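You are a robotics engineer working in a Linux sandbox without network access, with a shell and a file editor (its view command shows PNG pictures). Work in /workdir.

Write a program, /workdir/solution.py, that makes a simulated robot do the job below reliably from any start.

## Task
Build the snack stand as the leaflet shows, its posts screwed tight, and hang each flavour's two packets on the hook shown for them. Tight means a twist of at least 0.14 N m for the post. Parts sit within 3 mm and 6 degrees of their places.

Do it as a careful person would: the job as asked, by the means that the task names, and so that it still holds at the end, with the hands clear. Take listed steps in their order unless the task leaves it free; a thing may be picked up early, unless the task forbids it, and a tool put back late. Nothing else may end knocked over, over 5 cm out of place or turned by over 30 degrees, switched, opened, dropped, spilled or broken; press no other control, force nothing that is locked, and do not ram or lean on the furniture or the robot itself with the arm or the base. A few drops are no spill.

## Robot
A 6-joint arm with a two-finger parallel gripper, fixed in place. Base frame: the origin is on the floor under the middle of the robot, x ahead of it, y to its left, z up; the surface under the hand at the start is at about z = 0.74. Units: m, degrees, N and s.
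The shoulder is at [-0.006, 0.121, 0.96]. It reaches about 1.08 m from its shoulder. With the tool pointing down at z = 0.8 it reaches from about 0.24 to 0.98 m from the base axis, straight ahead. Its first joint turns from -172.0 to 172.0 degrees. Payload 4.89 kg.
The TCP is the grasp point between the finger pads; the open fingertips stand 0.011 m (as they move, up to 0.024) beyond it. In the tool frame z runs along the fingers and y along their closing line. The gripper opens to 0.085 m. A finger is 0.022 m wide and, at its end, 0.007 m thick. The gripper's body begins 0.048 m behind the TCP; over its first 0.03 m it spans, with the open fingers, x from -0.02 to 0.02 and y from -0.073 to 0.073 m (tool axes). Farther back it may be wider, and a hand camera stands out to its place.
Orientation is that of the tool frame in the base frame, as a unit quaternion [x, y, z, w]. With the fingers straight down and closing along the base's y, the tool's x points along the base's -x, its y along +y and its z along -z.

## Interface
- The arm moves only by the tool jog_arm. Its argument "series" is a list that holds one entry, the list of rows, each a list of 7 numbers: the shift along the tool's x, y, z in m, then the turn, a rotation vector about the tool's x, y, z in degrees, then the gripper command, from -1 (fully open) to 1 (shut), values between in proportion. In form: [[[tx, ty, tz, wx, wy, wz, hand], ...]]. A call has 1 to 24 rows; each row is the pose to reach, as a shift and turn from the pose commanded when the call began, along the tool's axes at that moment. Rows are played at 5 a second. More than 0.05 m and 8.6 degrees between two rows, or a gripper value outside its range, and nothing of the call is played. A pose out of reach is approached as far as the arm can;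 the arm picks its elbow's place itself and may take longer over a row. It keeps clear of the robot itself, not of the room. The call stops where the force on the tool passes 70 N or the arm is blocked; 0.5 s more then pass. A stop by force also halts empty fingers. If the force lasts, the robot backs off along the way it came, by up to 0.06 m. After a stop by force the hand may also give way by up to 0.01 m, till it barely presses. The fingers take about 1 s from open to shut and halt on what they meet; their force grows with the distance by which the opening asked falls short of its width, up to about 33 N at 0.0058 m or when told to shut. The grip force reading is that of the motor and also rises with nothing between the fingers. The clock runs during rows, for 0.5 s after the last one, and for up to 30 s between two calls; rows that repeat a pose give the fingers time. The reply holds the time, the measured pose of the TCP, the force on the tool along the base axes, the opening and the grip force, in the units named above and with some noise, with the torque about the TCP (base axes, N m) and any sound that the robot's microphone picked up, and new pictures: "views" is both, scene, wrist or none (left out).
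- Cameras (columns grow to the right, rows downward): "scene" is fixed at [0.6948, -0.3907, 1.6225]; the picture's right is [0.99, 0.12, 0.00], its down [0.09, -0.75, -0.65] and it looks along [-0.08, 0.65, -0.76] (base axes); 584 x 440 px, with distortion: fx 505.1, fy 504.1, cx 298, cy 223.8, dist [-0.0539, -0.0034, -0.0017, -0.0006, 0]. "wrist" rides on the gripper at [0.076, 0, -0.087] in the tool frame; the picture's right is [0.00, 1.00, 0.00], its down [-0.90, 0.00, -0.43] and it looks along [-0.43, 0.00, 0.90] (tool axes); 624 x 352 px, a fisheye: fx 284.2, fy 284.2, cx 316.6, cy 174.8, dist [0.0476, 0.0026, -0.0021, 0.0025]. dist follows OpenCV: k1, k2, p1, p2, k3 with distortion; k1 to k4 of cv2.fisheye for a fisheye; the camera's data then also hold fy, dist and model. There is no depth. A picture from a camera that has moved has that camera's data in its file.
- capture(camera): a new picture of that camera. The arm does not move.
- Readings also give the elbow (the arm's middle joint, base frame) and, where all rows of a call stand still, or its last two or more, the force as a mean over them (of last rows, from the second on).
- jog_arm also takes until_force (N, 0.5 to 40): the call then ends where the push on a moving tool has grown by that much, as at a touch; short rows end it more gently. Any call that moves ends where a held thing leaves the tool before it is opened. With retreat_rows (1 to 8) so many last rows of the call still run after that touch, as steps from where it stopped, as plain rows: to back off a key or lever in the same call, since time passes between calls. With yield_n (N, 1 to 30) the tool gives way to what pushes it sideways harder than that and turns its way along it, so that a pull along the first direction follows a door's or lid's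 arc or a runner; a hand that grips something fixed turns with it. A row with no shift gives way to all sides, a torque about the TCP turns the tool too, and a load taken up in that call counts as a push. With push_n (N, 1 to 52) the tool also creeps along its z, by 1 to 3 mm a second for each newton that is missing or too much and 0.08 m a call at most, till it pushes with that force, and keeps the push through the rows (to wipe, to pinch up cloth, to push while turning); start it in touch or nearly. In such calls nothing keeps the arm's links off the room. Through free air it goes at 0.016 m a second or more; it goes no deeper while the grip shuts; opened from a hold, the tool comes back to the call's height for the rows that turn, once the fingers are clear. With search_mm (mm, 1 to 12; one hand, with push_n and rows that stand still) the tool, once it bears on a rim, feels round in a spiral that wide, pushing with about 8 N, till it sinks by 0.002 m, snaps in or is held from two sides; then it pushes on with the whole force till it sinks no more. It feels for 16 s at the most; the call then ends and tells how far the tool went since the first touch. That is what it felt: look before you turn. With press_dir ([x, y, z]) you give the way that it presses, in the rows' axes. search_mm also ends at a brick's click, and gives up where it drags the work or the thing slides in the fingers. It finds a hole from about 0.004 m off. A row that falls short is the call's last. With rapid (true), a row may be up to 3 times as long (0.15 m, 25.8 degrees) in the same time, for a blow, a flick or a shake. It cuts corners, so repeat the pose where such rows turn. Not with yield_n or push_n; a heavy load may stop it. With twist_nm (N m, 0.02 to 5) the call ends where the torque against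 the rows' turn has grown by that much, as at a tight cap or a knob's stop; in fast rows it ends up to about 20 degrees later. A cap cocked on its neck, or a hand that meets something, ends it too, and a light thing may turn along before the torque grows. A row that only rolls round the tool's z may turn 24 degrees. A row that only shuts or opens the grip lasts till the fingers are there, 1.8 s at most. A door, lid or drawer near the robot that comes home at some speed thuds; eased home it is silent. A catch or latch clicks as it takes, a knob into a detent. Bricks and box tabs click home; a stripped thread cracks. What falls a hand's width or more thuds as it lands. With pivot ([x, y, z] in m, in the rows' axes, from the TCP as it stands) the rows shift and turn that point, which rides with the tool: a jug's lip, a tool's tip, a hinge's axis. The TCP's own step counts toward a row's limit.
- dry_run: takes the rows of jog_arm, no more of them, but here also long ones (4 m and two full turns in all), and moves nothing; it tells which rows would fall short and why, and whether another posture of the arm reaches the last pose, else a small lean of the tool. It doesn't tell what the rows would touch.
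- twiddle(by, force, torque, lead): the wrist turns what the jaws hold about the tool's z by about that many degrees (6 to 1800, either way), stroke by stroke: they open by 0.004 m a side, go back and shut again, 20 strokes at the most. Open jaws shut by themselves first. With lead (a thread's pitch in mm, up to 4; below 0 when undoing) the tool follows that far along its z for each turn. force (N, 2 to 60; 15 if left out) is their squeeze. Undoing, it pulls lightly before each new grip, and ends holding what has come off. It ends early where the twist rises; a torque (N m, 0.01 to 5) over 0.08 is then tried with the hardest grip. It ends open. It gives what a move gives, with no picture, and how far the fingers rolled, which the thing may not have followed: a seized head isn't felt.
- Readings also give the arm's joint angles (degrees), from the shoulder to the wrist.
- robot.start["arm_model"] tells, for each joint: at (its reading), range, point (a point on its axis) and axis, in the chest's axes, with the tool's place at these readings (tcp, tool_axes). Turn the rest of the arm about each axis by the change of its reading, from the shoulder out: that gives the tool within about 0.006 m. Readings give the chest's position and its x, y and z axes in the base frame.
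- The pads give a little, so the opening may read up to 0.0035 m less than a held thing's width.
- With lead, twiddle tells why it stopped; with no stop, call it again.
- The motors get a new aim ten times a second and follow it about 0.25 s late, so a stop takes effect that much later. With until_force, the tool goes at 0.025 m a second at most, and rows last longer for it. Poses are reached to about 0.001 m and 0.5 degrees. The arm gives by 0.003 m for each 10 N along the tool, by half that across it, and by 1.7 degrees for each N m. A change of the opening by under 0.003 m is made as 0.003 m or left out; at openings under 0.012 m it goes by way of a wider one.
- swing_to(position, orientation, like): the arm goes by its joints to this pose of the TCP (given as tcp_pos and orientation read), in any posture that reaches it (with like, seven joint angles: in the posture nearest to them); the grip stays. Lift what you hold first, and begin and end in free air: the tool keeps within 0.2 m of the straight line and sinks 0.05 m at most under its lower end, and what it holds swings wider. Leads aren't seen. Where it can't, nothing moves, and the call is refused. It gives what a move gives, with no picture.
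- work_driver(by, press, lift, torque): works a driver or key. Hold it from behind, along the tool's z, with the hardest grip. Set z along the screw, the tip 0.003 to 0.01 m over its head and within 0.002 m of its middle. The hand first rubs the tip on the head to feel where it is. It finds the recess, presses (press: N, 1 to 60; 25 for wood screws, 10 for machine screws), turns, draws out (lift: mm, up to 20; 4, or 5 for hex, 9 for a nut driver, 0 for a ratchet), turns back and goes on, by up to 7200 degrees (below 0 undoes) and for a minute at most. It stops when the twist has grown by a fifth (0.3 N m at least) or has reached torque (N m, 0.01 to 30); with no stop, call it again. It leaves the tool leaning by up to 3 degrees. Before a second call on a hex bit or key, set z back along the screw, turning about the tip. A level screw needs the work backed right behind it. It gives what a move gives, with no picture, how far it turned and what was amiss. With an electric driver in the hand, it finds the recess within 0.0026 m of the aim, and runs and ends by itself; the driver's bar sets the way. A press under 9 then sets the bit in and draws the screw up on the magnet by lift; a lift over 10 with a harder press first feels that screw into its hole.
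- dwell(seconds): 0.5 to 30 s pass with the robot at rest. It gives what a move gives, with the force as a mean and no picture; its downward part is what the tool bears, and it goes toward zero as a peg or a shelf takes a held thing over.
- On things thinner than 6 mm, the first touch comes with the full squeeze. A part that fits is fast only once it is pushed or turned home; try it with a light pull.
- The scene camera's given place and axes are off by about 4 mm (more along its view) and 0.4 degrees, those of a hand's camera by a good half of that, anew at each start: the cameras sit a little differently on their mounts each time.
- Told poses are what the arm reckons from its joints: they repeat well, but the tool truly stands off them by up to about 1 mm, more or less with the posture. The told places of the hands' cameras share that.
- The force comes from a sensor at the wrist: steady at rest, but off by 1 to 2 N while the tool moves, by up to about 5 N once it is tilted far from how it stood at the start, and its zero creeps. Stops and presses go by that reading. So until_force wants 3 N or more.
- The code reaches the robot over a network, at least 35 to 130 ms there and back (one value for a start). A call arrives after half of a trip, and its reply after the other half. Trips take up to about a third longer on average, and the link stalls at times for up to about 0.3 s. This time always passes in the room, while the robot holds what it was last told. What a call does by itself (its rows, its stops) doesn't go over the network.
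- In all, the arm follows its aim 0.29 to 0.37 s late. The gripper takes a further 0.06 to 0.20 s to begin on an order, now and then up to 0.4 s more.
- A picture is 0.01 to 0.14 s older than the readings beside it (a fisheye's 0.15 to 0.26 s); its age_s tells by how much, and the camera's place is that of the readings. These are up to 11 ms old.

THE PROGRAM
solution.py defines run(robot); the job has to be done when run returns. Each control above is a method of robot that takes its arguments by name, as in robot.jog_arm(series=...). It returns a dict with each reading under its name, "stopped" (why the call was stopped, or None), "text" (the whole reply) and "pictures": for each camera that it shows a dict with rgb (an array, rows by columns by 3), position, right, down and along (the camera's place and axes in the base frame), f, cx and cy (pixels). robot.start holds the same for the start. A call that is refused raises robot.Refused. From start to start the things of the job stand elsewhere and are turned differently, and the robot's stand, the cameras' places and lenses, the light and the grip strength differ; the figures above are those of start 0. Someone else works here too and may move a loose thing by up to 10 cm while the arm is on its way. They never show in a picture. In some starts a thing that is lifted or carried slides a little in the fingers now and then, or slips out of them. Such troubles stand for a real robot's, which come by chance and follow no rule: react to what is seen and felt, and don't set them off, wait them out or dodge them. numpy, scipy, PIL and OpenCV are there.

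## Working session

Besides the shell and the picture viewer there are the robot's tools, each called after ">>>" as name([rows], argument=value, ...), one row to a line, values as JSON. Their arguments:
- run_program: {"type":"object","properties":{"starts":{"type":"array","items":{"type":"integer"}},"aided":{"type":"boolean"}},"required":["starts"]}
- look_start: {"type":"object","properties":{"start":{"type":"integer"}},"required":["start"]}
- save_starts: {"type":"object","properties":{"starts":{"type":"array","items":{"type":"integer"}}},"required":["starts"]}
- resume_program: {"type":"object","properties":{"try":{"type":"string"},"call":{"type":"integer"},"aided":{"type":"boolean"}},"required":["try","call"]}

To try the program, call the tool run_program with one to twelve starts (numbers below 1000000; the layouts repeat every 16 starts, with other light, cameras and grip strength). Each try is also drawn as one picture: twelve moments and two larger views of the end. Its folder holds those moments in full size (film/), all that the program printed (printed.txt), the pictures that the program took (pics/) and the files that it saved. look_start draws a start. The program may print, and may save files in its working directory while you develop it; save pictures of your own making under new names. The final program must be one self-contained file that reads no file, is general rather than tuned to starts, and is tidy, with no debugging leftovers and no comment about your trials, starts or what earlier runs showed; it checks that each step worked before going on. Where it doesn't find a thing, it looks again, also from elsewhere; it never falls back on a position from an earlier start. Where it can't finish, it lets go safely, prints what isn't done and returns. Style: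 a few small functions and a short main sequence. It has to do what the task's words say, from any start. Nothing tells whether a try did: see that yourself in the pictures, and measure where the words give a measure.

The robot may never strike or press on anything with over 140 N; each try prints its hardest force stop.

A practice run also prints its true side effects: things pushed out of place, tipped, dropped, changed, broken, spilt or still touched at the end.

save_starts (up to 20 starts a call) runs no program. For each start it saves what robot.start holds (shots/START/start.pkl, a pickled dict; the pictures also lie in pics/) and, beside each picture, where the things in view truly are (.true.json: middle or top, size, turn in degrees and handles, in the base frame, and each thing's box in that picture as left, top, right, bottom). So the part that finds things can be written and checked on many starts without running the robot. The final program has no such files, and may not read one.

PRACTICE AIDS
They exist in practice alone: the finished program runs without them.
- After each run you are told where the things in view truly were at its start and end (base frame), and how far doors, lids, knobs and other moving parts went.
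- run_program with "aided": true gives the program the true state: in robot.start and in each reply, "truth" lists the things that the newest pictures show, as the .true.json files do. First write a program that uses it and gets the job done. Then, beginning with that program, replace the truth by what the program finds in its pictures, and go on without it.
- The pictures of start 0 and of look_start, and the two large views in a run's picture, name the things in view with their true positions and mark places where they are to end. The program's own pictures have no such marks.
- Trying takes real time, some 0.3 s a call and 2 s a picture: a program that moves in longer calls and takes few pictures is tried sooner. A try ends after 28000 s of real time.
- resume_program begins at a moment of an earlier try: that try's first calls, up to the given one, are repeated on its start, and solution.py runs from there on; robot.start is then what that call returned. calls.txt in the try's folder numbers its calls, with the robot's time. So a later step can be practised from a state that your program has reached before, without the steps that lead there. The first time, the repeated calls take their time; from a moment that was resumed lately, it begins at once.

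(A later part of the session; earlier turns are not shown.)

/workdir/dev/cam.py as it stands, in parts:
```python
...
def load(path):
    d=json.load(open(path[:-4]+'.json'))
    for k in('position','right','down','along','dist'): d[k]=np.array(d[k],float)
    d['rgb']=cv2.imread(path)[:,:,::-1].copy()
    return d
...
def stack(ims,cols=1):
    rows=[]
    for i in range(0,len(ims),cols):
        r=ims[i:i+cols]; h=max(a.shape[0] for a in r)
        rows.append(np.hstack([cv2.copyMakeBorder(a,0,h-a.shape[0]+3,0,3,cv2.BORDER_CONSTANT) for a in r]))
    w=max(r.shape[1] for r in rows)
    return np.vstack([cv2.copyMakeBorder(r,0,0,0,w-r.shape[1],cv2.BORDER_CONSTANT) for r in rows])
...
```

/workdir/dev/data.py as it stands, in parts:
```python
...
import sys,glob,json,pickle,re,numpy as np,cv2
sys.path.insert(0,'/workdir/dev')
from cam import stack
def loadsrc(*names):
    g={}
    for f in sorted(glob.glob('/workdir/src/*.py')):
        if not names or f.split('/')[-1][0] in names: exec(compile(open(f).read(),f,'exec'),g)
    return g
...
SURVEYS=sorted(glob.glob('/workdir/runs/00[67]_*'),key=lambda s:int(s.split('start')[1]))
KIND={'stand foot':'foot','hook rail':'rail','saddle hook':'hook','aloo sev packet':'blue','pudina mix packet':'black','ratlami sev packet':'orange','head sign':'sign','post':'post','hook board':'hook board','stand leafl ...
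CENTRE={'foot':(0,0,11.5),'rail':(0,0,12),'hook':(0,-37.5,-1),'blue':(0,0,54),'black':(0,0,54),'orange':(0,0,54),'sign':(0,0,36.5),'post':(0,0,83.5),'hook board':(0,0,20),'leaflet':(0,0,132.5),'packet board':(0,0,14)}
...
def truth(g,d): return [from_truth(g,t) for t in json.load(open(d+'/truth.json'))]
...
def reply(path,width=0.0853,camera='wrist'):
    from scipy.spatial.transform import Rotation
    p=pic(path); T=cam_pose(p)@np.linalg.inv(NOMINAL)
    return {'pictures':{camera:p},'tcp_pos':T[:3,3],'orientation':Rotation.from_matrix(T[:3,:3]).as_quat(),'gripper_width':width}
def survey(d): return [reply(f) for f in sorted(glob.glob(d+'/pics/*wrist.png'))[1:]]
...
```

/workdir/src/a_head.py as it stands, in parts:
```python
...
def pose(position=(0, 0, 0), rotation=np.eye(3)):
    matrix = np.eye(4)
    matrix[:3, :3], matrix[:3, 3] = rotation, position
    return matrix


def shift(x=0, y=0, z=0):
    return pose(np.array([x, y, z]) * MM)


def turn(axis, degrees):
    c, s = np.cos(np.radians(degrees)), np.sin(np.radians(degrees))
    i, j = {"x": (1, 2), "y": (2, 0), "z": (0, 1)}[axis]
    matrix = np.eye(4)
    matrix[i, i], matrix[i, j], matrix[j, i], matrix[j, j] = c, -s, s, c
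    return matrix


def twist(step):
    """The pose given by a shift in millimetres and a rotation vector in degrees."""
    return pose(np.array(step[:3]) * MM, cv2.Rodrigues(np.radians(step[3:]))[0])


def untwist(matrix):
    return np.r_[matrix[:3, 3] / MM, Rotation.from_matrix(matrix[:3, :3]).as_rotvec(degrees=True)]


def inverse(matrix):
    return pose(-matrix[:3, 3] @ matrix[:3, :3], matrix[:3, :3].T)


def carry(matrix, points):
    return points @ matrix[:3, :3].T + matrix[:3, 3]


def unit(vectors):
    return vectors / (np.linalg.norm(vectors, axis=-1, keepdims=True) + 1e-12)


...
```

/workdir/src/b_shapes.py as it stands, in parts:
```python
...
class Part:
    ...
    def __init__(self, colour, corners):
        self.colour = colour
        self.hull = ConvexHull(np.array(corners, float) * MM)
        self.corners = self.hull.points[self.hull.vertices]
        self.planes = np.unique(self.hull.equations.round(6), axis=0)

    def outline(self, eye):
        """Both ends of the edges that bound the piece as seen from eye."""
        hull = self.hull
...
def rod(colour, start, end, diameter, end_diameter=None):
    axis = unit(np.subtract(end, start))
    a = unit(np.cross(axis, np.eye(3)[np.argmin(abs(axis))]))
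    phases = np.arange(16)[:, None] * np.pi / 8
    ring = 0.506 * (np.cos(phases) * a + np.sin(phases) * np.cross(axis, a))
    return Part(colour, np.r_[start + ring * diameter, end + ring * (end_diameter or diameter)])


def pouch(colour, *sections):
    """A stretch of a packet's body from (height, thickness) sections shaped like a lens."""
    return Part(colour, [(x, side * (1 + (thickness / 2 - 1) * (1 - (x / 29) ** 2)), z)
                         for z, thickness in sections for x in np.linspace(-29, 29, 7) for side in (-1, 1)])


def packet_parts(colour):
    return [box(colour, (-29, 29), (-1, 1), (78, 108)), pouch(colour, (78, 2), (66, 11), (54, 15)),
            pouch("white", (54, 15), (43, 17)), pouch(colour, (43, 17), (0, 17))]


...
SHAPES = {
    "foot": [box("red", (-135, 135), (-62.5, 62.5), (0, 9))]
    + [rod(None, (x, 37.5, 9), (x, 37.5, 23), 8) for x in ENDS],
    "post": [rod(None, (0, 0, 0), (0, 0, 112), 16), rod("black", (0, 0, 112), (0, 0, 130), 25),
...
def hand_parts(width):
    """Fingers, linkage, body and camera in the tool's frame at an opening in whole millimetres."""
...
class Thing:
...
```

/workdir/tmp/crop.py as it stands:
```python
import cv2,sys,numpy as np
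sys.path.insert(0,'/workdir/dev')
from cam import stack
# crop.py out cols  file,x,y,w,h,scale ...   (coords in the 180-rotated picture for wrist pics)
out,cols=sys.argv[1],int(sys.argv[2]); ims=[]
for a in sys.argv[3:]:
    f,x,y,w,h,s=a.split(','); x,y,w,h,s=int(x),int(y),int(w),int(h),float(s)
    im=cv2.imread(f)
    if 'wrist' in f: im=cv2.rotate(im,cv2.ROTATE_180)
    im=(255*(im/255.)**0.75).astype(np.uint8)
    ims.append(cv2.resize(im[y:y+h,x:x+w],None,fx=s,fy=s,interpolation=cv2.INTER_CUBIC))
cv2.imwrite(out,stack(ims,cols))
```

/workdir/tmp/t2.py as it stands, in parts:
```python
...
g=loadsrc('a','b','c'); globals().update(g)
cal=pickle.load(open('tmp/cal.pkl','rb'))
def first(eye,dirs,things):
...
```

View /workdir/tmp/a.png

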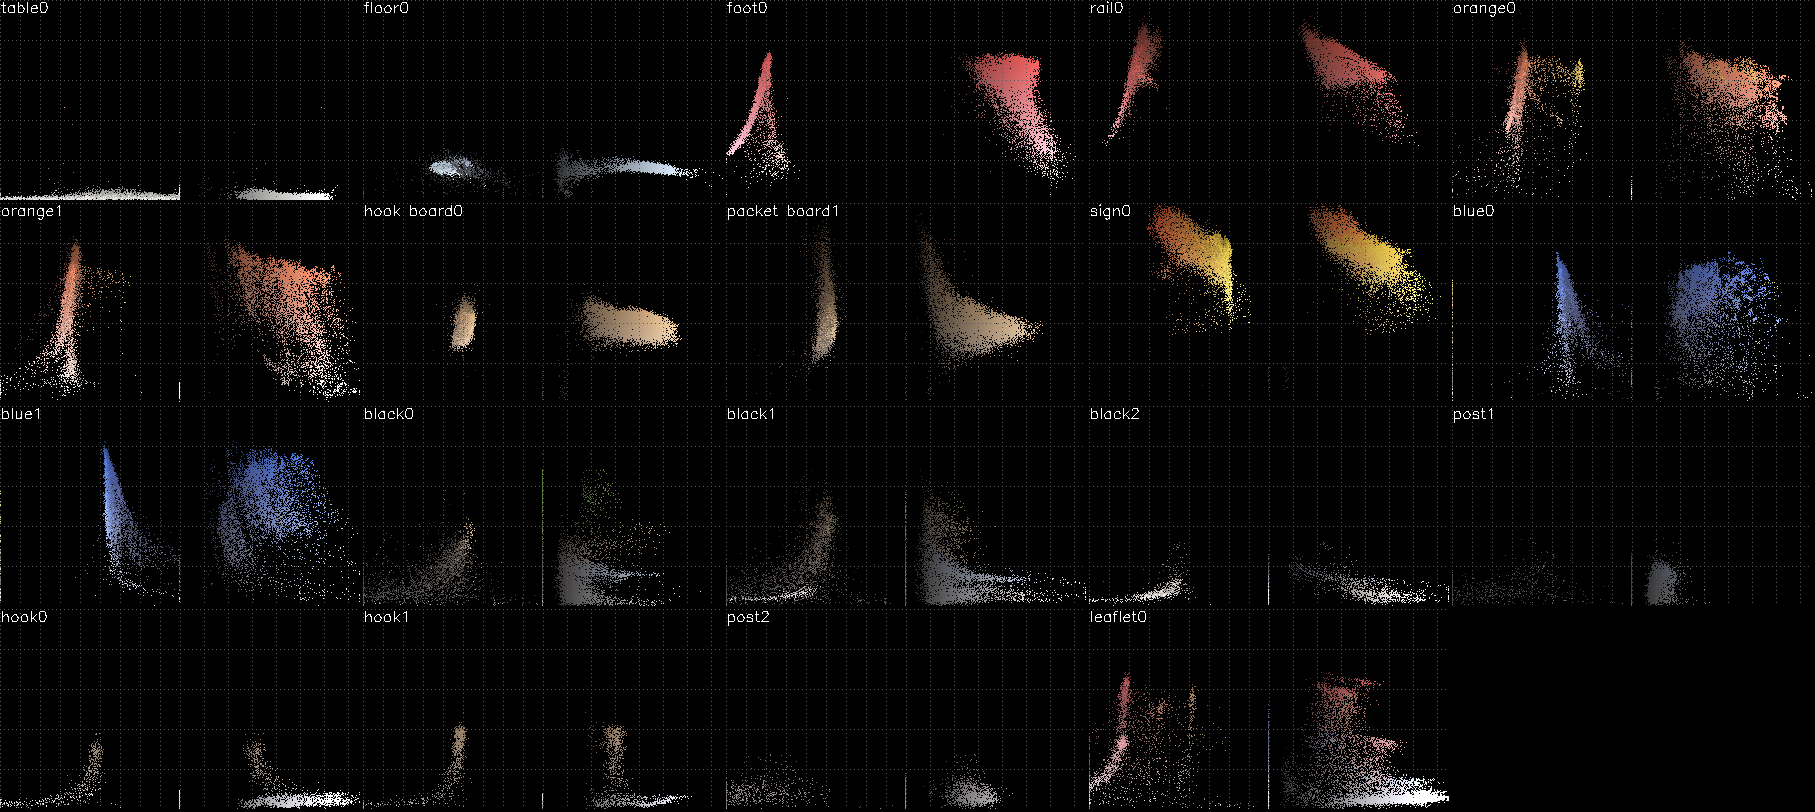

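```bash
cd /workdir; python3 - <<'E'
import re
s=open('src/b_shapes.py').read()
s=s.replace('''        self.planes = np.unique(self.hull.equations.round(6), axis=0)
''','''        self.planes = np.unique(self.hull.equations.round(6), axis=0)
        self.centre = self.corners.mean(0)
        self.radius = np.linalg.norm(self.corners - self.centre, axis=1).max()
''')
s=s.replace('''pouch(colour, (43, 17), (0, 17))]''','''pouch(colour, (43, 17), (0, 17)),
            rod("not " + colour, (0, -0.1, 93), (0, 0.1, 93), 11.5)]''')
open('src/b_shapes.py','w').write(s)
E
cat > src/c_view.py <<'E'

# ---------------------------------------------------------------- pictures

# Each colour as soft ranges (out, in, in, out) of hue, saturation, value and chroma, the table being grey.
COLOURS = {
    "red": dict(hue=(-35, -25, 7, 12), saturation=(0.15, 0.3), chroma=(0.08, 0.16)),
    "orange": dict(hue=(5, 10, 20, 25), saturation=(0.15, 0.3), chroma=(0.08, 0.16)),
    "wood": dict(hue=(20, 25, 37, 42), saturation=(0.18, 0.28), chroma=(0.05, 0.1)),
    "yellow": dict(hue=(36, 42, 85, 95), saturation=(0.3, 0.45), chroma=(0.06, 0.12)),
    "blue": dict(hue=(214, 220, 250, 265), saturation=(0.17, 0.28), chroma=(0.06, 0.12)),
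    "black": dict(value=(0.58, 0.38), chroma=(0.16, 0.1)),
    "white": dict(saturation=(0.25, 0.15), value=(0.4, 0.6)),
    "metal": dict(saturation=(0.3, 0.12), value=(0.25, 0.4)),
    "table": dict(saturation=(0.08, 0.04), value=(0.4, 0.55)),
}


class Lens:
    """What is learnt about the hand camera: its true seat and the table's colour in it."""

    def __init__(self):
        self.seat = np.eye(4)
        self.grey = np.full(3, 175.0)

    def balance(self, views):
        """Takes the commonest pale colour next to the colourful things for the table's."""
        samples = []
        for view in views:
            _, saturation, value = cv2.split(cv2.cvtColor(view.rgb, cv2.COLOR_RGB2HSV))
            near = cv2.dilate(((saturation > 110) & (value > 80)).astype(np.uint8), np.ones((41, 41)))
            samples.append(cv2.blur(view.rgb, (5, 5))[(near > 0) & (saturation < 70) & (value > 90)][::5])
        pale = np.concatenate(samples).astype(float)
        tint = pale[:, [0, 2]] / pale[:, [1]]
        counts, *bins = np.histogram2d(*tint.T, bins=60, range=[(0.7, 1.3)] * 2)
        peak = np.unravel_index(cv2.blur(counts, (3, 3)).argmax(), counts.shape)
        common = abs(tint - [edges[i] + 0.005 for edges, i in zip(bins, peak)]).max(1) < 0.025
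        self.grey = np.percentile(pale[common], 65, axis=0)
        for view in views:
            view.maps.clear()


class View:
    """One picture of the hand camera, with the hand's place."""

    def __init__(self, reply, lens):
        self.data = reply["pictures"]["wrist"]
        self.rgb, self.lens, self.maps = self.data["rgb"], lens, {}
        axes = np.array([self.data[name] for name in ("right", "down", "along")]).T
        self.told = pose(self.data["position"], Rotation.from_matrix(axes).as_matrix())
        self.hand = Thing("hand", tool_pose(reply), hand_parts(round(reply["gripper_width"] / MM)))

    @property
    def eye(self):
        return (self.told @ self.lens.seat)[:3, 3]

    def project(self, points):
        x, y, z = np.moveaxis(carry(inverse(self.told @ self.lens.seat), points), -1, 0)
        radius = np.hypot(x, y) + 1e-9
        a = np.minimum(np.arctan2(radius, z), 1.5)
        scale = a * np.polyval([*self.data["dist"][3::-1], 1], a * a) / radius
        return np.stack([self.data["f"] * x * scale + self.data["cx"],
                         self.data["fy"] * y * scale + self.data["cy"]], -1)

    def map(self, colour):
        """How well each pixel fits a colour, 0 to 255; "clear" is what the hand leaves open."""
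        if colour.startswith("not "):
            return 255 - self.map(colour[4:])
        if colour not in self.maps:
            self.maps[colour] = self.clear_area() if colour == "clear" else self.colour_area(colour)
        return self.maps[colour]

    def colour_area(self, colour):
        balanced = cv2.GaussianBlur((self.rgb / self.lens.grey).astype(np.float32), (3, 3), 0.6)
        hue, saturation, value = cv2.split(cv2.cvtColor(balanced, cv2.COLOR_RGB2HSV))
        measures = dict(hue=(hue + 60) % 360 - 60, saturation=saturation, value=value, chroma=saturation * value)
        fit = 255.0
        for name, bounds in COLOURS[colour].items():
            for out, within in (bounds[:2], bounds[:-3:-1])[:len(bounds) // 2]:
                fit = fit * np.clip((measures[name] - out) / (within - out), 0, 1)
        return fit.astype(np.uint8)

    def clear_area(self):
        area = np.zeros(self.rgb.shape[:2], np.uint8)
        cv2.circle(area, (round(self.data["cx"]), round(self.data["cy"])), 305, 255, -1)
        for part in self.hand.parts:
            corners = self.project(carry(self.hand.pose, part.corners)).round().astype(np.int32)
            cv2.fillConvexPoly(area, cv2.convexHull(corners), 0)
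        return cv2.erode(area, np.ones((5, 5)), borderValue=0)


def tool_pose(reply):
    return pose(reply["tcp_pos"], Rotation.from_quat(reply["orientation"]).as_matrix())


def sample(image, pixels):
    pixels = pixels.astype(np.float32)
    return cv2.remap(image, pixels[..., 0], pixels[..., 1], cv2.INTER_LINEAR).astype(np.float32)


def first_hits(eye, rays, things):
    """How far each ray goes till it meets a part, and that part's colour."""
    distance, colour = np.full(len(rays), np.inf), np.full(len(rays), None)
    for thing in things:
        start, along = carry(inverse(thing.pose), eye), rays @ thing.pose[:3, :3]
        for part in thing.parts:
            offset = part.centre - start
            near = np.nonzero(offset @ offset - (along @ offset) ** 2 < part.radius ** 2)[0]
            if len(near):
                slope = along[near] @ part.planes[:, :3].T + 1e-12
                reach = -(part.planes[:, :3] @ start + part.planes[:, 3]) / slope
                enter = np.where(slope < 0, reach, 0).max(1)
                hit = (enter < np.where(slope > 0, reach, np.inf).min(1)) & (enter < distance[near])
                distance[near[hit]] = enter[hit]
                colour[near[hit]] = "black" if thing.kind == "hand" else part.colour
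    return distance, colour


# ---------------------------------------------------------------- measuring by outlines

class Outline:
    """The points of a thing's outline that a view should show against another colour."""

    def __init__(self, thing, view, others):
        self.thing, self.view = thing, view
        eye = carry(inverse(thing.pose), view.eye)
        points, outward, colours = [], [], []
        for part in (part for part in thing.parts if part.colour):
            a, b = part.outline(eye)
            spacing = max(0.014 * np.linalg.norm(part.centre - eye), part.radius / 20)
            ends = np.r_[0, np.cumsum(np.linalg.norm(b - a, axis=1))]
            steps = np.interp(np.arange(spacing / 2, ends[-1], spacing), ends, np.arange(len(ends)))
            edge = steps.astype(int)
            spots = a[edge] + (b - a)[edge] * (steps % 1)[:, None]
            across = unit(np.cross((b - a)[edge], spots - eye))
            points.append(spots)
            outward.append(across * np.sign((across * (spots - part.centre)).sum(1))[:, None])
            colours += [part.colour] * len(spots)
        points, colours = np.concatenate(points), np.array(colours)
        distance = np.linalg.norm(points - eye, axis=1)
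        outward = np.concatenate(outward) * distance[:, None] / view.data["f"]
        keep = sample(view.map("clear"), view.project(carry(thing.pose, points))[None])[0] > 250
        scene = [thing, view.hand, *(other for other in others if other is not thing)]
        for side in (-1, 2.5):
            depth, colour = first_hits(view.eye, unit(carry(thing.pose, points + side * outward) - view.eye), scene)
            keep &= (depth > distance - 4 * MM) & ((side < 0) | (colour != colours))
        self.points, self.outward, self.colours = points[keep], outward[keep], colours[keep]

    def pixels(self, offset=0):
        return self.view.project(carry(self.thing.pose, self.points + offset))

    def match(self, reach):
        """Looks across the outline, reach pixels each way, for the edge with the right colour inside."""
        pixels = self.pixels()
        self.normals = unit(self.pixels(self.outward) - pixels)
        self.normals = unit(self.normals + 0)
        offsets = np.arange(-reach - 2, reach + 2.1, 0.5)
        lines = pixels[:, None] + self.normals[:, None] * offsets[:, None]
        shades = sample(self.view.rgb, lines) / self.view.lens.grey
        contrast = np.linalg.norm(shades[:, 5:-3] - shades[:, 3:-5], axis=2)
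        fits = np.zeros(lines.shape[:2])
        for colour in set(self.colours):
            fits[self.colours == colour] = sample(self.view.map(colour), lines[self.colours == colour]) / 255
        score = contrast * np.clip(fits[:, :-8] - fits[:, 8:], 0, 1)
        best = (score / (1 + (offsets[4:-4] / reach) ** 2)).argmax(1)
        rows = np.arange(len(best))
        around = np.clip(best[:, None] + np.arange(-3, 4), 0, contrast.shape[1] - 1)
        weights = contrast[rows[:, None], around]
        weights = np.clip(weights - 0.6 * weights.max(1, keepdims=True), 1e-9, None)
        found = (offsets[4:-4][around] * weights).sum(1) / weights.sum(1)
        self.targets, self.valid = pixels + self.normals * found[:, None], score[rows, best] > 0.02

    def errors(self):
        return ((self.pixels() - self.targets) * self.normals).sum(1)[self.valid]


def adjust(outlines, place, spreads, reaches):
    """Finds the step for place(step) that lays the outlines on their edges; spreads bound each value."""
    spreads = np.array(spreads, float)
    step, free = np.zeros(len(spreads)), np.nonzero(spreads)[0]

    def errors(trial):
        place(trial)
        return np.concatenate([outline.errors() for outline in outlines])

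    for reach in reaches:
        for outline in outlines:
            outline.match(reach)
        error = errors(step)
        slopes = np.array([errors(step + 0.1 * np.eye(len(step))[i]) - error for i in free]).T / 0.1
        prior, change = np.diag(4 / spreads[free] ** 2), np.zeros(len(free))
        for tolerance in np.geomspace(reach, reach / 4, 5):
            weighted = slopes.T / (1 + ((error + slopes @ change) / tolerance) ** 2) ** 2
            change = -np.linalg.solve(weighted @ slopes + prior, weighted @ error + prior @ step[free])
        step[free] += change
        error = errors(step)
    return (abs(error) < 1.2).sum() / max(sum(len(outline.points) for outline in outlines), 12)


def outlines_of(thing, views, others):
    return [outline for outline in (Outline(thing, view, others) for view in views) if len(outline.points) > 2]


def measure(thing, views, others, spreads, frame=None, reaches=(6, 4, 2, 2)):
    """Moves the thing onto its outline in the views and tells what share of the outline was found.

    The spreads are the likely shifts (mm) and turns (degrees) along the frame's axes.
    """
    if frame is None:
        frame = pose(carry(thing.pose, np.mean([part.centre for part in thing.parts], 0)))
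    local = inverse(frame) @ thing.pose
    outlines = outlines_of(thing, views, others)

    def place(step):
        thing.pose = frame @ twist(step) @ local

    return adjust(outlines, place, spreads, reaches) if outlines else 0.0


def calibrate(lens, things, views):
    """Finds the camera's true seat from things of known size and height, seen from many sides."""
    for reaches in ((8, 5, 3), (3, 2, 2)):
        outlines = [outline for thing in things for outline in outlines_of(thing, views, things)]
        seat, poses = lens.seat, [thing.pose for thing in things]

        def place(step):
            lens.seat = seat @ twist(step[:6])
            for thing, start, (x, y, yaw) in zip(things, poses, step[6:].reshape(-1, 3)):
                thing.pose = start @ shift(x, y) @ turn("z", yaw)

        share = adjust(outlines, place, [10, 10, 10, 2, 2, 2] + [20, 20, 5] * len(things), reaches)
    return share
E
sed -i '/self.normals = unit(self.normals + 0)/d' src/c_view.py
cat > tmp/t4.py <<'E'
import sys; sys.path.insert(0,'/workdir/dev')
from data import *
import time
g=loadsrc('a','b','c'); globals().update(g)
np.set_printoptions(suppress=True,linewidth=200,precision=2)
cal=pickle.load(open('tmp/cal.pkl','rb'))
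for d in SURVEYS:
    m=cal[d.replace('/workdir/','')]; lens=Lens(); V=[View(r,lens) for r in survey(d)]; lens.balance(V)
    T=truth(g,d); F=[t for t in T if t.kind=='foot']; t0=time.time(); P=F[0].pose
    q=calibrate(lens,F,V); a=untwist(lens.seat)
    print(d[-7:],lens.grey.round(),a,a-np.r_[m[:3]*1000,np.degrees(m[3:])],round(q,2),untwist(inverse(P)@F[0].pose)[[0,1,5]],round(time.time()-t0,1))
E
OMP_NUM_THREADS=1 OPENBLAS_NUM_THREADS=1 python3 tmp/t4.py
```

```text
_start0 [176. 176. 163.] [ 0.01  1.79 -5.62 -0.   -0.02  0.07] [ 0.25  1.05 -2.54 -0.03 -0.04  0.03] 0.84 [-0.13 -0.22  0.24] 0.6
_start1 [198. 197. 181.] [ 2.29  0.74 -2.17 -0.04 -0.11  0.1 ] [ 0.44  1.93 -3.85  0.01 -0.06  0.05] 0.87 [-0.79  0.92 -0.45] 0.7
_start2 [183. 180. 168.] [-0.04  1.38  2.47 -0.12  0.28 -0.27] [-1.26 -0.89 -0.58 -0.17  0.22 -0.04] 0.9 [0.01 2.24 0.09] 0.4
_start3 [153. 162. 158.] [-0.7   1.22 -1.73 -0.12  0.04 -0.05] [-0.69  0.26 -1.89 -0.06  0.12 -0.02] 0.87 [-0.22 -0.36 -0.32] 0.3
_start4 [162. 163. 152.] [-0.79  1.16 -2.32 -0.18 -0.13 -0.12] [ 0.62  1.3  -2.91 -0.04 -0.08  0.06] 0.73 [ 0.38 -0.42 -0.06] 0.3
_start5 [206. 200. 185.] [ 1.53 -1.25  1.56  0.01 -0.31  0.11] [ 1.08  0.76 -2.92 -0.09 -0.15  0.07] 0.88 [-0.69 -0.1   0.13] 0.5
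_start6 [152. 153. 145.] [ 0.52  2.06  0.43 -0.04  0.07 -0.19] [ 0.47  0.38 -1.77 -0.08 -0.05  0.04] 0.87 [ 1.    1.68 -0.  ] 0.5
_start7 [168. 175. 177.] [-0.01  2.19  4.02 -0.17 -0.03 -0.03] [ 0.5   1.46 -4.29 -0.01 -0.09  0.09] 0.89 [ 0.13 -0.45 -0.22] 0.5
_start8 [191. 184. 162.] [ 1.49  0.17 -4.16 -0.    0.14  0.28] [-0.35  0.5  -1.59 -0.05  0.05  0.02] 0.84 [-0.38  1.02 -0.48] 0.5
_start9 [166. 158. 145.] [ 0.92  1.93 -1.64  0.05  0.04  0.44] [ 0.5   1.59 -1.89  0.08 -0.09  0.13] 0.88 [ 0.81  0.2  -0.57] 0.6
start10 [171. 168. 157.] [-0.2  -0.9  -1.44 -0.16  0.   -0.14] [ 0.53  1.48 -3.62  0.02 -0.09  0.08] 0.82 [-0.38 -0.42  0.07] 0.7
start11 [152. 162. 159.] [ 2.14  0.69 -0.05 -0.14 -0.11  0.2 ] [ 0.48  0.6  -1.09  0.01 -0.06  0.07] 0.86 [ 0.34 -0.19 -0.27] 0.6
start12 [175. 183. 176.] [-0.84  1.56 -0.71 -0.25 -0.19 -0.26] [ 0.6   1.33 -2.54  0.02 -0.08  0.06] 0.87 [-0.01  1.13 -0.37] 0.7
start13 [165. 164. 156.] [ 2.99 -1.72  3.89 -0.35  0.22  0.4 ] [-0.72 -0.43 -2.76 -0.24  0.16 -0.06] 0.8 [ 0.95 -0.37 -0.02] 0.7
start14 [180. 189. 194.] [ 1.27  0.06 -2.59 -0.02  0.08 -0.03] [-0.04  1.2  -1.23  0.06  0.01  0.02] 0.86 [0.46 1.25 0.03] 0.6
start15 [155. 152. 143.] [-0.55  0.15 -2.57  0.01  0.09  0.07] [-0.91  0.02 -1.4  -0.1   0.15 -0.03] 0.77 [ 1.12 -0.06 -0.01] 0.6
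start20 [212. 208. 190.] [ 1.67  0.27  0.42 -0.3   0.2   0.04] [ 0.37  1.52 -3.56 -0.03 -0.03  0.  ] 0.78 [-0.02 -0.66 -0.04] 0.6
start26 [169. 169. 163.] [ 1.8   0.03 -0.31 -0.05 -0.08 -0.18] [ 0.23  0.98 -3.21 -0.12 -0.01  0.01] 0.82 [-0.48  0.14  0.11] 0.6
start31 [182. 179. 165.] [-0.95 -0.76 -6.82 -0.3   0.15  0.18] [ 0.03  0.3  -1.76 -0.05  0.03 -0.01] 0.75 [ 1.19 -1.42 -0.08] 0.8
```

```bash
cd /workdir; cat > tmp/t5.py <<'E'
import sys; sys.path.insert(0,'/workdir/dev')
from data import *
import time
g=loadsrc('a','b','c'); globals().update(g)
np.set_printoptions(suppress=True,linewidth=200,precision=2)
cal=pickle.load(open('tmp/cal.pkl','rb'))
R={}
for d in SURVEYS[:12]:
    m=cal[d.replace('/workdir/','')]; lens=Lens(); V=[View(r,lens) for r in survey(d)]; lens.balance(V)
    for name,kinds,th in[('foot9',['foot'],9),('foot6',['foot'],6),('foot4',['foot'],4),('hb',['hook board'],0),('pb',['packet board'],0),('railsign',['rail','sign'],0),('packets',FLAVOURS,0)]:
        T=truth(g,d); F=[t for t in T if t.kind in kinds and t.pose[2,2]>0.99]; lens.seat=np.eye(4)
        if th: F[0].parts=[box("red", (-135, 135), (-62.5, 62.5), (0, th))]
        q=calibrate(lens,F,V); a=untwist(lens.seat)
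        R.setdefault(name,[]).append(np.r_[a-np.r_[m[:3]*1000,np.degrees(m[3:])],q])
for k,x in R.items(): print(k,np.median(x,0),np.std(x,0))
E
OMP_NUM_THREADS=1 OPENBLAS_NUM_THREADS=1 python3 tmp/t5.py; P=runs/005_start0/pics; python3 tmp/crop.py tmp/a.png 2 $P/212_wrist.png,150,60,320,240,3 $P/217_wrist.png,150,60,320,240,3 runs/006_start0/pics/006_wrist.png,200,150,160,120,6 runs/003_start0/pics/003_wrist.png,150,60,320,240,3
```

```text
foot9 [ 0.46  0.92 -2.2  -0.03 -0.06  0.06  0.87] [0.62 0.73 1.09 0.06 0.1  0.05 0.04]
foot6 [0.01 0.31 0.61 0.02 0.   0.   0.93] [0.57 0.85 1.03 0.09 0.09 0.05 0.04]
foot4 [-0.39 -0.46  2.33  0.02  0.05 -0.05  0.95] [0.66 0.86 0.96 0.08 0.1  0.05 0.05]
hb [ 0.5   1.48 -1.88  0.01 -0.06  0.04  0.76] [1.3  1.13 0.84 0.12 0.11 0.08 0.03]
pb [ 0.6  -1.19 -2.06 -0.3  -0.07  0.1   0.8 ] [0.96 1.   1.   0.14 0.12 0.08 0.06]
railsign [ 0.84  0.9  -2.28  0.04 -0.12  0.06  0.9 ] [0.82 0.54 1.08 0.13 0.11 0.04 0.02]
packets [ 0.05 -0.44 -1.97 -0.19  0.03  0.03  0.75] [0.74 0.58 0.99 0.15 0.12 0.04 0.04]
```

View /workdir/tmp/a.png

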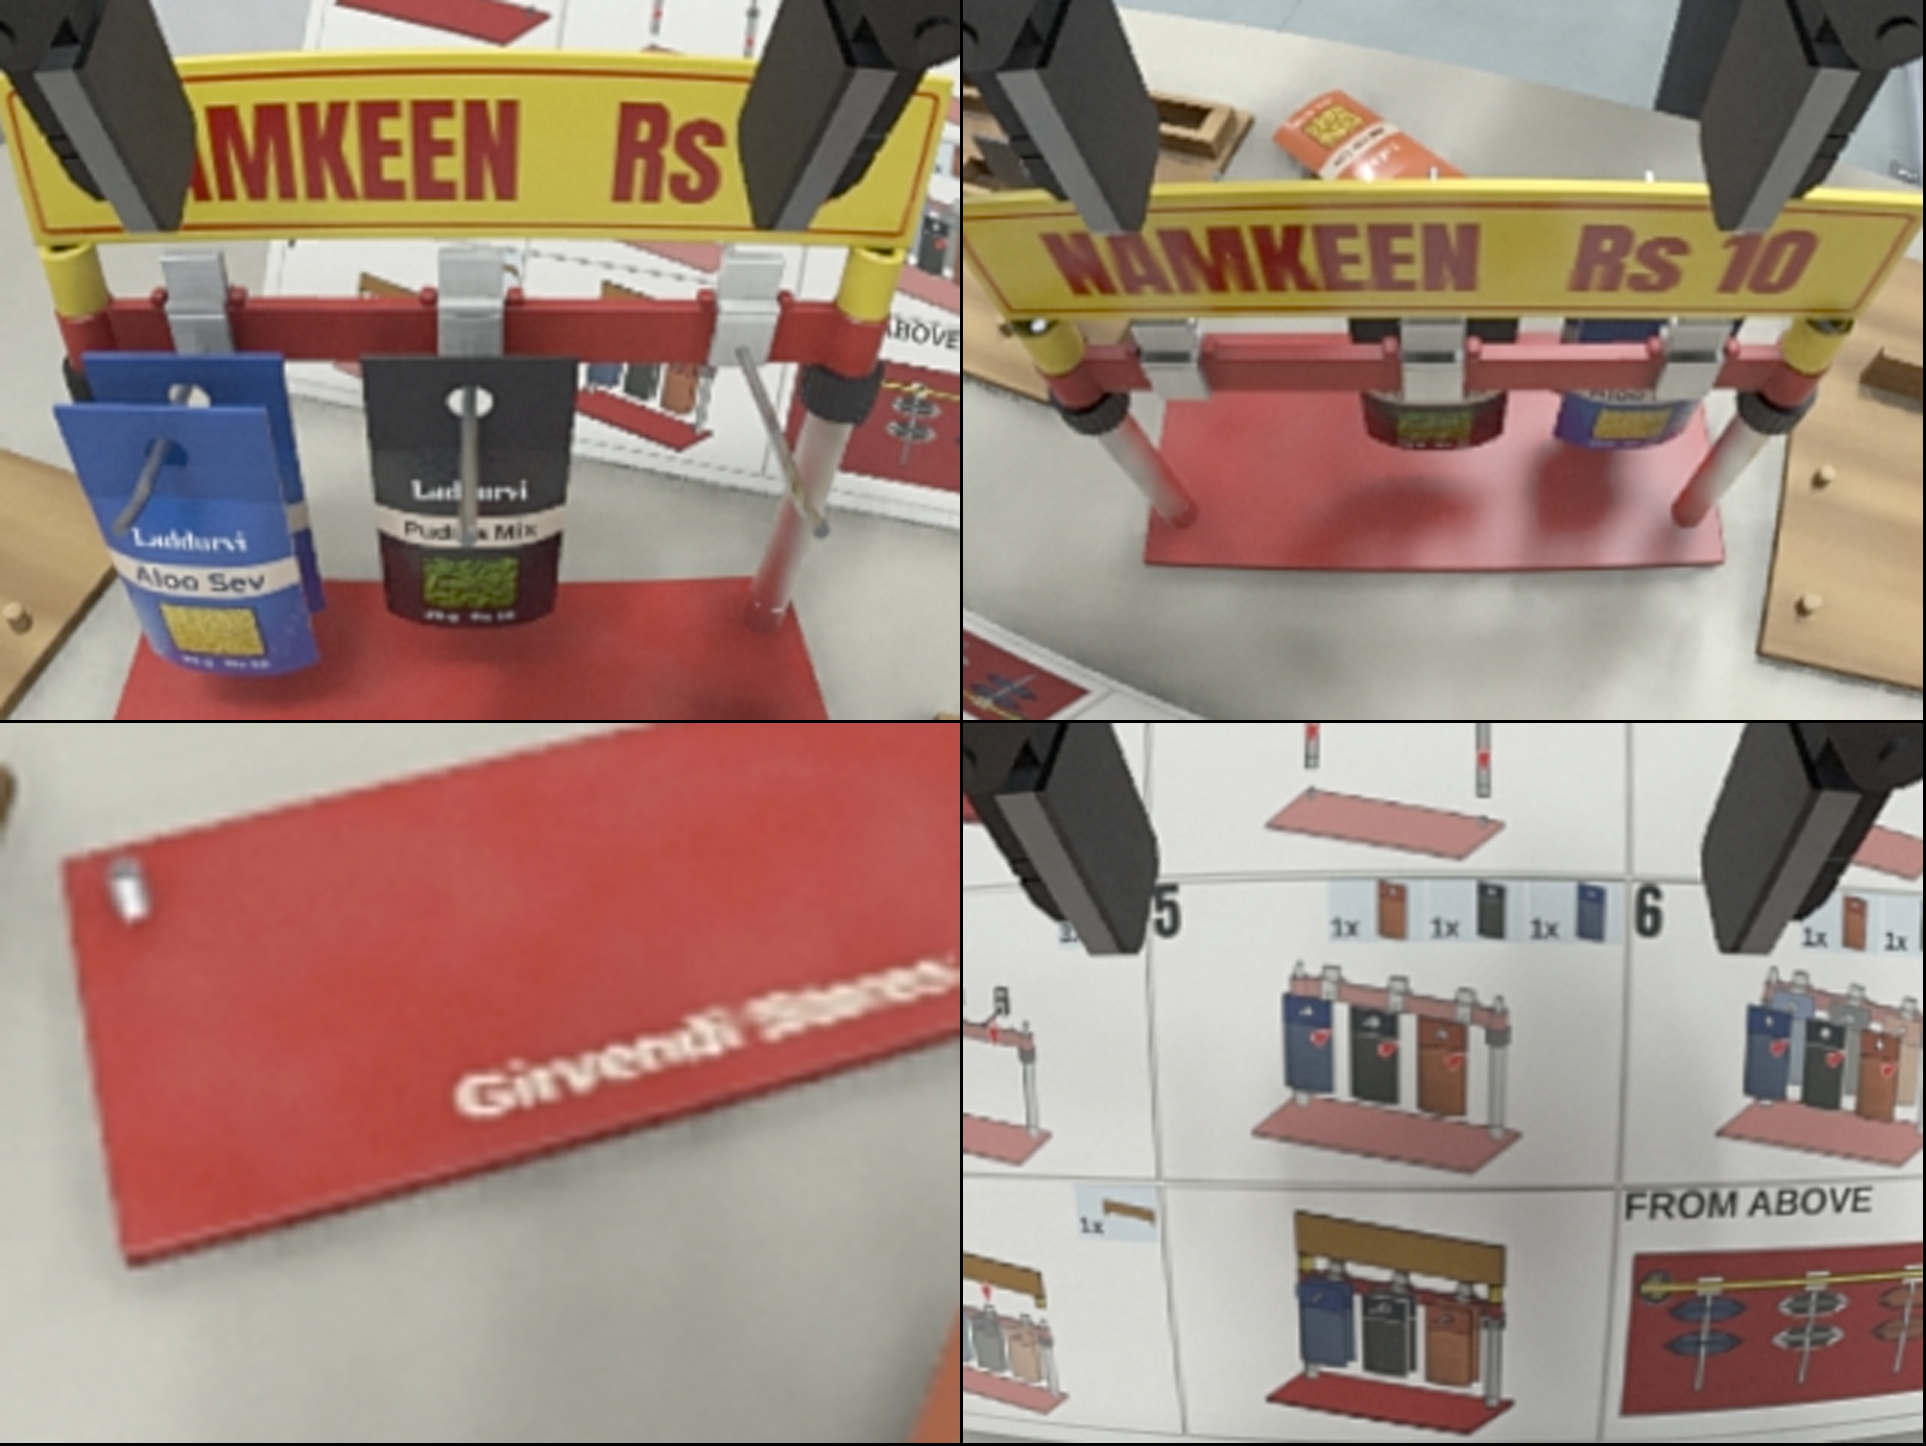

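```bash
cd /workdir; cat > tmp/t5.py <<'E'
import sys; sys.path.insert(0,'/workdir/dev')
from data import *
import time
g=loadsrc('a','b','c'); globals().update(g)
np.set_printoptions(suppress=True,linewidth=200,precision=2)
R={}; seats={}
for d in SURVEYS:
    lens=Lens(); V=[View(r,lens) for r in survey(d)]; lens.balance(V)
    T=truth(g,d); F=[t for t in T if t.kind in ('rail','sign','hook board','packet board')+FLAVOURS and t.pose[2,2]>0.99 and abs(t.pose[2,3]-.75)<.0006 or 'board' in t.kind]
    calibrate(lens,F,V); ref=untwist(lens.seat)
    for name in[(5,9),(4,9),(4,8),(3,8),(3,7),(2,8)]:
        T=truth(g,d); F=[t for t in T if t.kind=='foot']; lens.seat=np.eye(4); F[0].pose[2,3]=0.74
        F[0].parts=[box("red", (-135, 135), (-62.5, 62.5), name)]
        q=calibrate(lens,F,V); a=untwist(lens.seat)
        R.setdefault(name,[]).append(np.r_[a-ref,q,np.median(abs(np.concatenate([o.errors() for o in outlines_of(F[0],V,T) if o.match(2) is None])))])
    R.setdefault('ref',[]).append(ref)
for k,x in R.items(): print(k,np.median(x,0),np.std(x,0))
E
OMP_NUM_THREADS=1 OPENBLAS_NUM_THREADS=1 python3 tmp/t5.py
```

```text
(5, 9) [ 0.14  0.54 -0.93  0.01 -0.   -0.02  0.98  0.19] [0.4  0.94 0.24 0.14 0.06 0.04 0.07 0.02]
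(4, 9) [ 0.12  0.64 -0.85  0.03 -0.03 -0.02  0.98  0.19] [0.39 0.91 0.3  0.14 0.06 0.04 0.06 0.03]
(4, 8) [-0.01  0.21 -0.    0.02  0.   -0.03  0.98  0.19] [0.36 0.87 0.24 0.14 0.06 0.04 0.07 0.02]
(3, 8) [ 0.1   0.19  0.09  0.03 -0.01 -0.02  0.98  0.18] [0.37 0.86 0.31 0.13 0.05 0.04 0.06 0.02]
(3, 7) [-0.04 -0.14  0.92  0.03  0.01 -0.04  0.97  0.16] [0.34 0.82 0.26 0.13 0.05 0.04 0.07 0.02]
(2, 8) [ 0.05  0.21  0.03  0.05 -0.01 -0.02  0.97  0.2 ] [0.39 0.88 0.33 0.14 0.05 0.04 0.05 0.02]
ref [ 0.41  0.15 -0.58 -0.18  0.03  0.05] [1.24 1.09 2.85 0.14 0.12 0.2 ]
```

```bash
cd /workdir; sed -i 's/(-62.5, 62.5), (0, 9))\]/(-62.5, 62.5), (4, 8))]/; s/rod(None, (x, 37.5, 9), (x, 37.5, 23), 8)/rod(None, (x, 37.5, 8), (x, 37.5, 23), 8)/' src/b_shapes.py; cat > tmp/t6.py <<'E'
import sys; sys.path.insert(0,'/workdir/dev')
from data import *
import time
g=loadsrc('a','b','c'); globals().update(g)
np.set_printoptions(suppress=True,linewidth=200,precision=2)
acc=0; seats={}
# average rectified picture of the right finger's inner face and near side, over all datasets
xs=np.arange(-20,20,0.1); zs=np.arange(-35,20,0.1); ys=np.arange(35,80,0.1)
A=[0,0];B=[0,0];n=0
for d in SURVEYS:
    lens=Lens(); V=[View(r,lens) for r in survey(d)]; lens.balance(V)
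    T=truth(g,d); F=[t for t in T if t.kind in ('rail','sign')+FLAVOURS and t.pose[2,2]>0.99 and abs(t.pose[2,3]-.75)<.0006 or t.kind=='foot']
    for t in F: t.pose[2,3]=round(t.pose[2,3],2)
    calibrate(lens,F,V); seats[d]=lens.seat
    for v in V:
        n+=1
        for i,s in enumerate((1,-1)):
            X,Z=np.meshgrid(xs,zs); A[i]=A[i]+sample(v.rgb,v.project(carry(v.hand.pose,np.stack([X,X*0+42.65*s,Z],-1)*MM)))
            Y,Z=np.meshgrid(ys,zs); B[i]=B[i]+sample(v.rgb,v.project(carry(v.hand.pose,np.stack([Y*0+11,Y*s,Z],-1)*MM)))
    print(d[-7:],untwist(lens.seat))
pickle.dump(seats,open('tmp/seats.pkl','wb'))
ims=[]
for im,x0 in[(A[0],-20),(A[1],-20),(B[0],35),(B[1],35)]:
    im=np.clip(im/n*1.4,0,255).astype(np.uint8)[:,:,::-1].copy()
    for k in range(0,im.shape[1],50): im[::3,k]=(0,255,0); cv2.putText(im,str(x0+k//10),(k,10),0,.4,(0,0,255))
    for k in range(0,im.shape[0],50): im[k,::3]=(0,255,0); cv2.putText(im,str(-35+k//10),(0,k),0,.4,(0,0,255))
    ims.append(im)
cv2.imwrite('tmp/a.png',stack(ims,4))
E
OMP_NUM_THREADS=1 OPENBLAS_NUM_THREADS=1 python3 tmp/t6.py
```

```text
_start0 [ 0.15  1.41 -5.21 -0.01 -0.03  0.08]
_start1 [ 1.95 -0.55 -1.66 -0.21 -0.07  0.08]
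_start2 [-0.19  1.97  2.67 -0.    0.29 -0.21]
_start3 [-0.96  1.32 -1.14 -0.08  0.08 -0.02]
_start4 [-0.95  0.76 -1.92 -0.2  -0.12 -0.11]
_start5 [ 0.86 -1.21  2.08  0.03 -0.23  0.12]
_start6 [ 0.1   1.21  0.57 -0.12  0.11 -0.17]
_start7 [ 0.2   1.48  5.06 -0.31 -0.05 -0.1 ]
_start8 [ 1.7  -0.3  -4.04 -0.02  0.12  0.28]
_start9 [ 0.71  0.79 -1.36 -0.09  0.07  0.38]
start10 [-0.46 -1.79 -0.67 -0.28  0.04 -0.18]
start11 [ 1.86  0.11  0.26 -0.19 -0.07  0.2 ]
start12 [-1.37  1.36 -0.43 -0.26 -0.11 -0.29]
start13 [ 3.06 -1.14  4.65 -0.24  0.21  0.47]
start14 [ 1.13 -0.68 -2.16 -0.07  0.09 -0.01]
start15 [-0.43  0.4  -2.31  0.09  0.07  0.1 ]
start20 [ 1.41 -0.22  0.91 -0.35  0.23  0.05]
start26 [ 1.15 -0.   -0.05 -0.02  0.   -0.16]
start31 [-0.99 -0.11 -6.51 -0.16  0.14  0.24]
```

View /workdir/tmp/a.png

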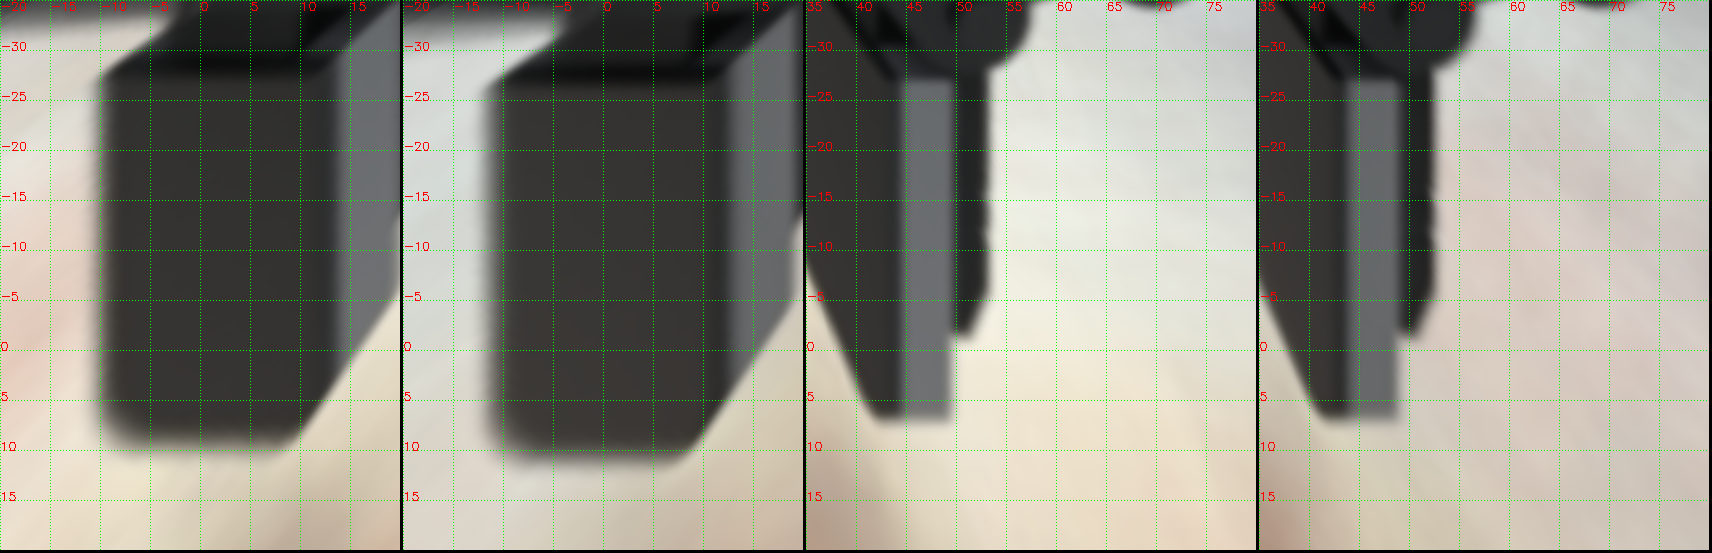

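```bash
cd /workdir; cat > tmp/t7.py <<'E'
import sys; sys.path.insert(0,'/workdir/dev')
from data import *
g=loadsrc('a','b','c'); globals().update(g)
seats=pickle.load(open('tmp/seats.pkl','rb'))
ims=[]
for lean in(60,63,66):
    A=0;n=0
    for d in SURVEYS[:6]:
        lens=Lens(); lens.seat=seats[d]; V=[View(r,lens) for r in survey(d)]
        L=[t for t in truth(g,d) if t.kind=='leaflet'][0]
        X,S=np.meshgrid(np.arange(-230,230,.5),np.arange(310,-10,-.5))
        P=carry(L.pose,np.stack([X,-96+S*np.cos(np.radians(lean)),S*np.sin(np.radians(lean))],-1)*MM)
        for v in V:
            uv=v.project(P); w=sample(v.map('clear'),uv)[...,None]/255; A=A+sample(v.rgb,uv)*w; n=n+w
    im=(A/(n+1e-3)).astype(np.uint8)[:,:,::-1].copy()
    for k in range(60,im.shape[1],100): im[::3,k]=(0,255,0); cv2.putText(im,str(-230+k//2),(k,10),0,.4,(0,0,255))
    for k in range(20,im.shape[0],100): im[k,::3]=(0,255,0); cv2.putText(im,str(310-k//2),(0,k),0,.4,(0,0,255))
    ims.append(im)
cv2.imwrite('tmp/a.png',stack(ims,2))
E
OMP_NUM_THREADS=1 OPENBLAS_NUM_THREADS=1 python3 tmp/t7.py
```

```text
(no output)
```

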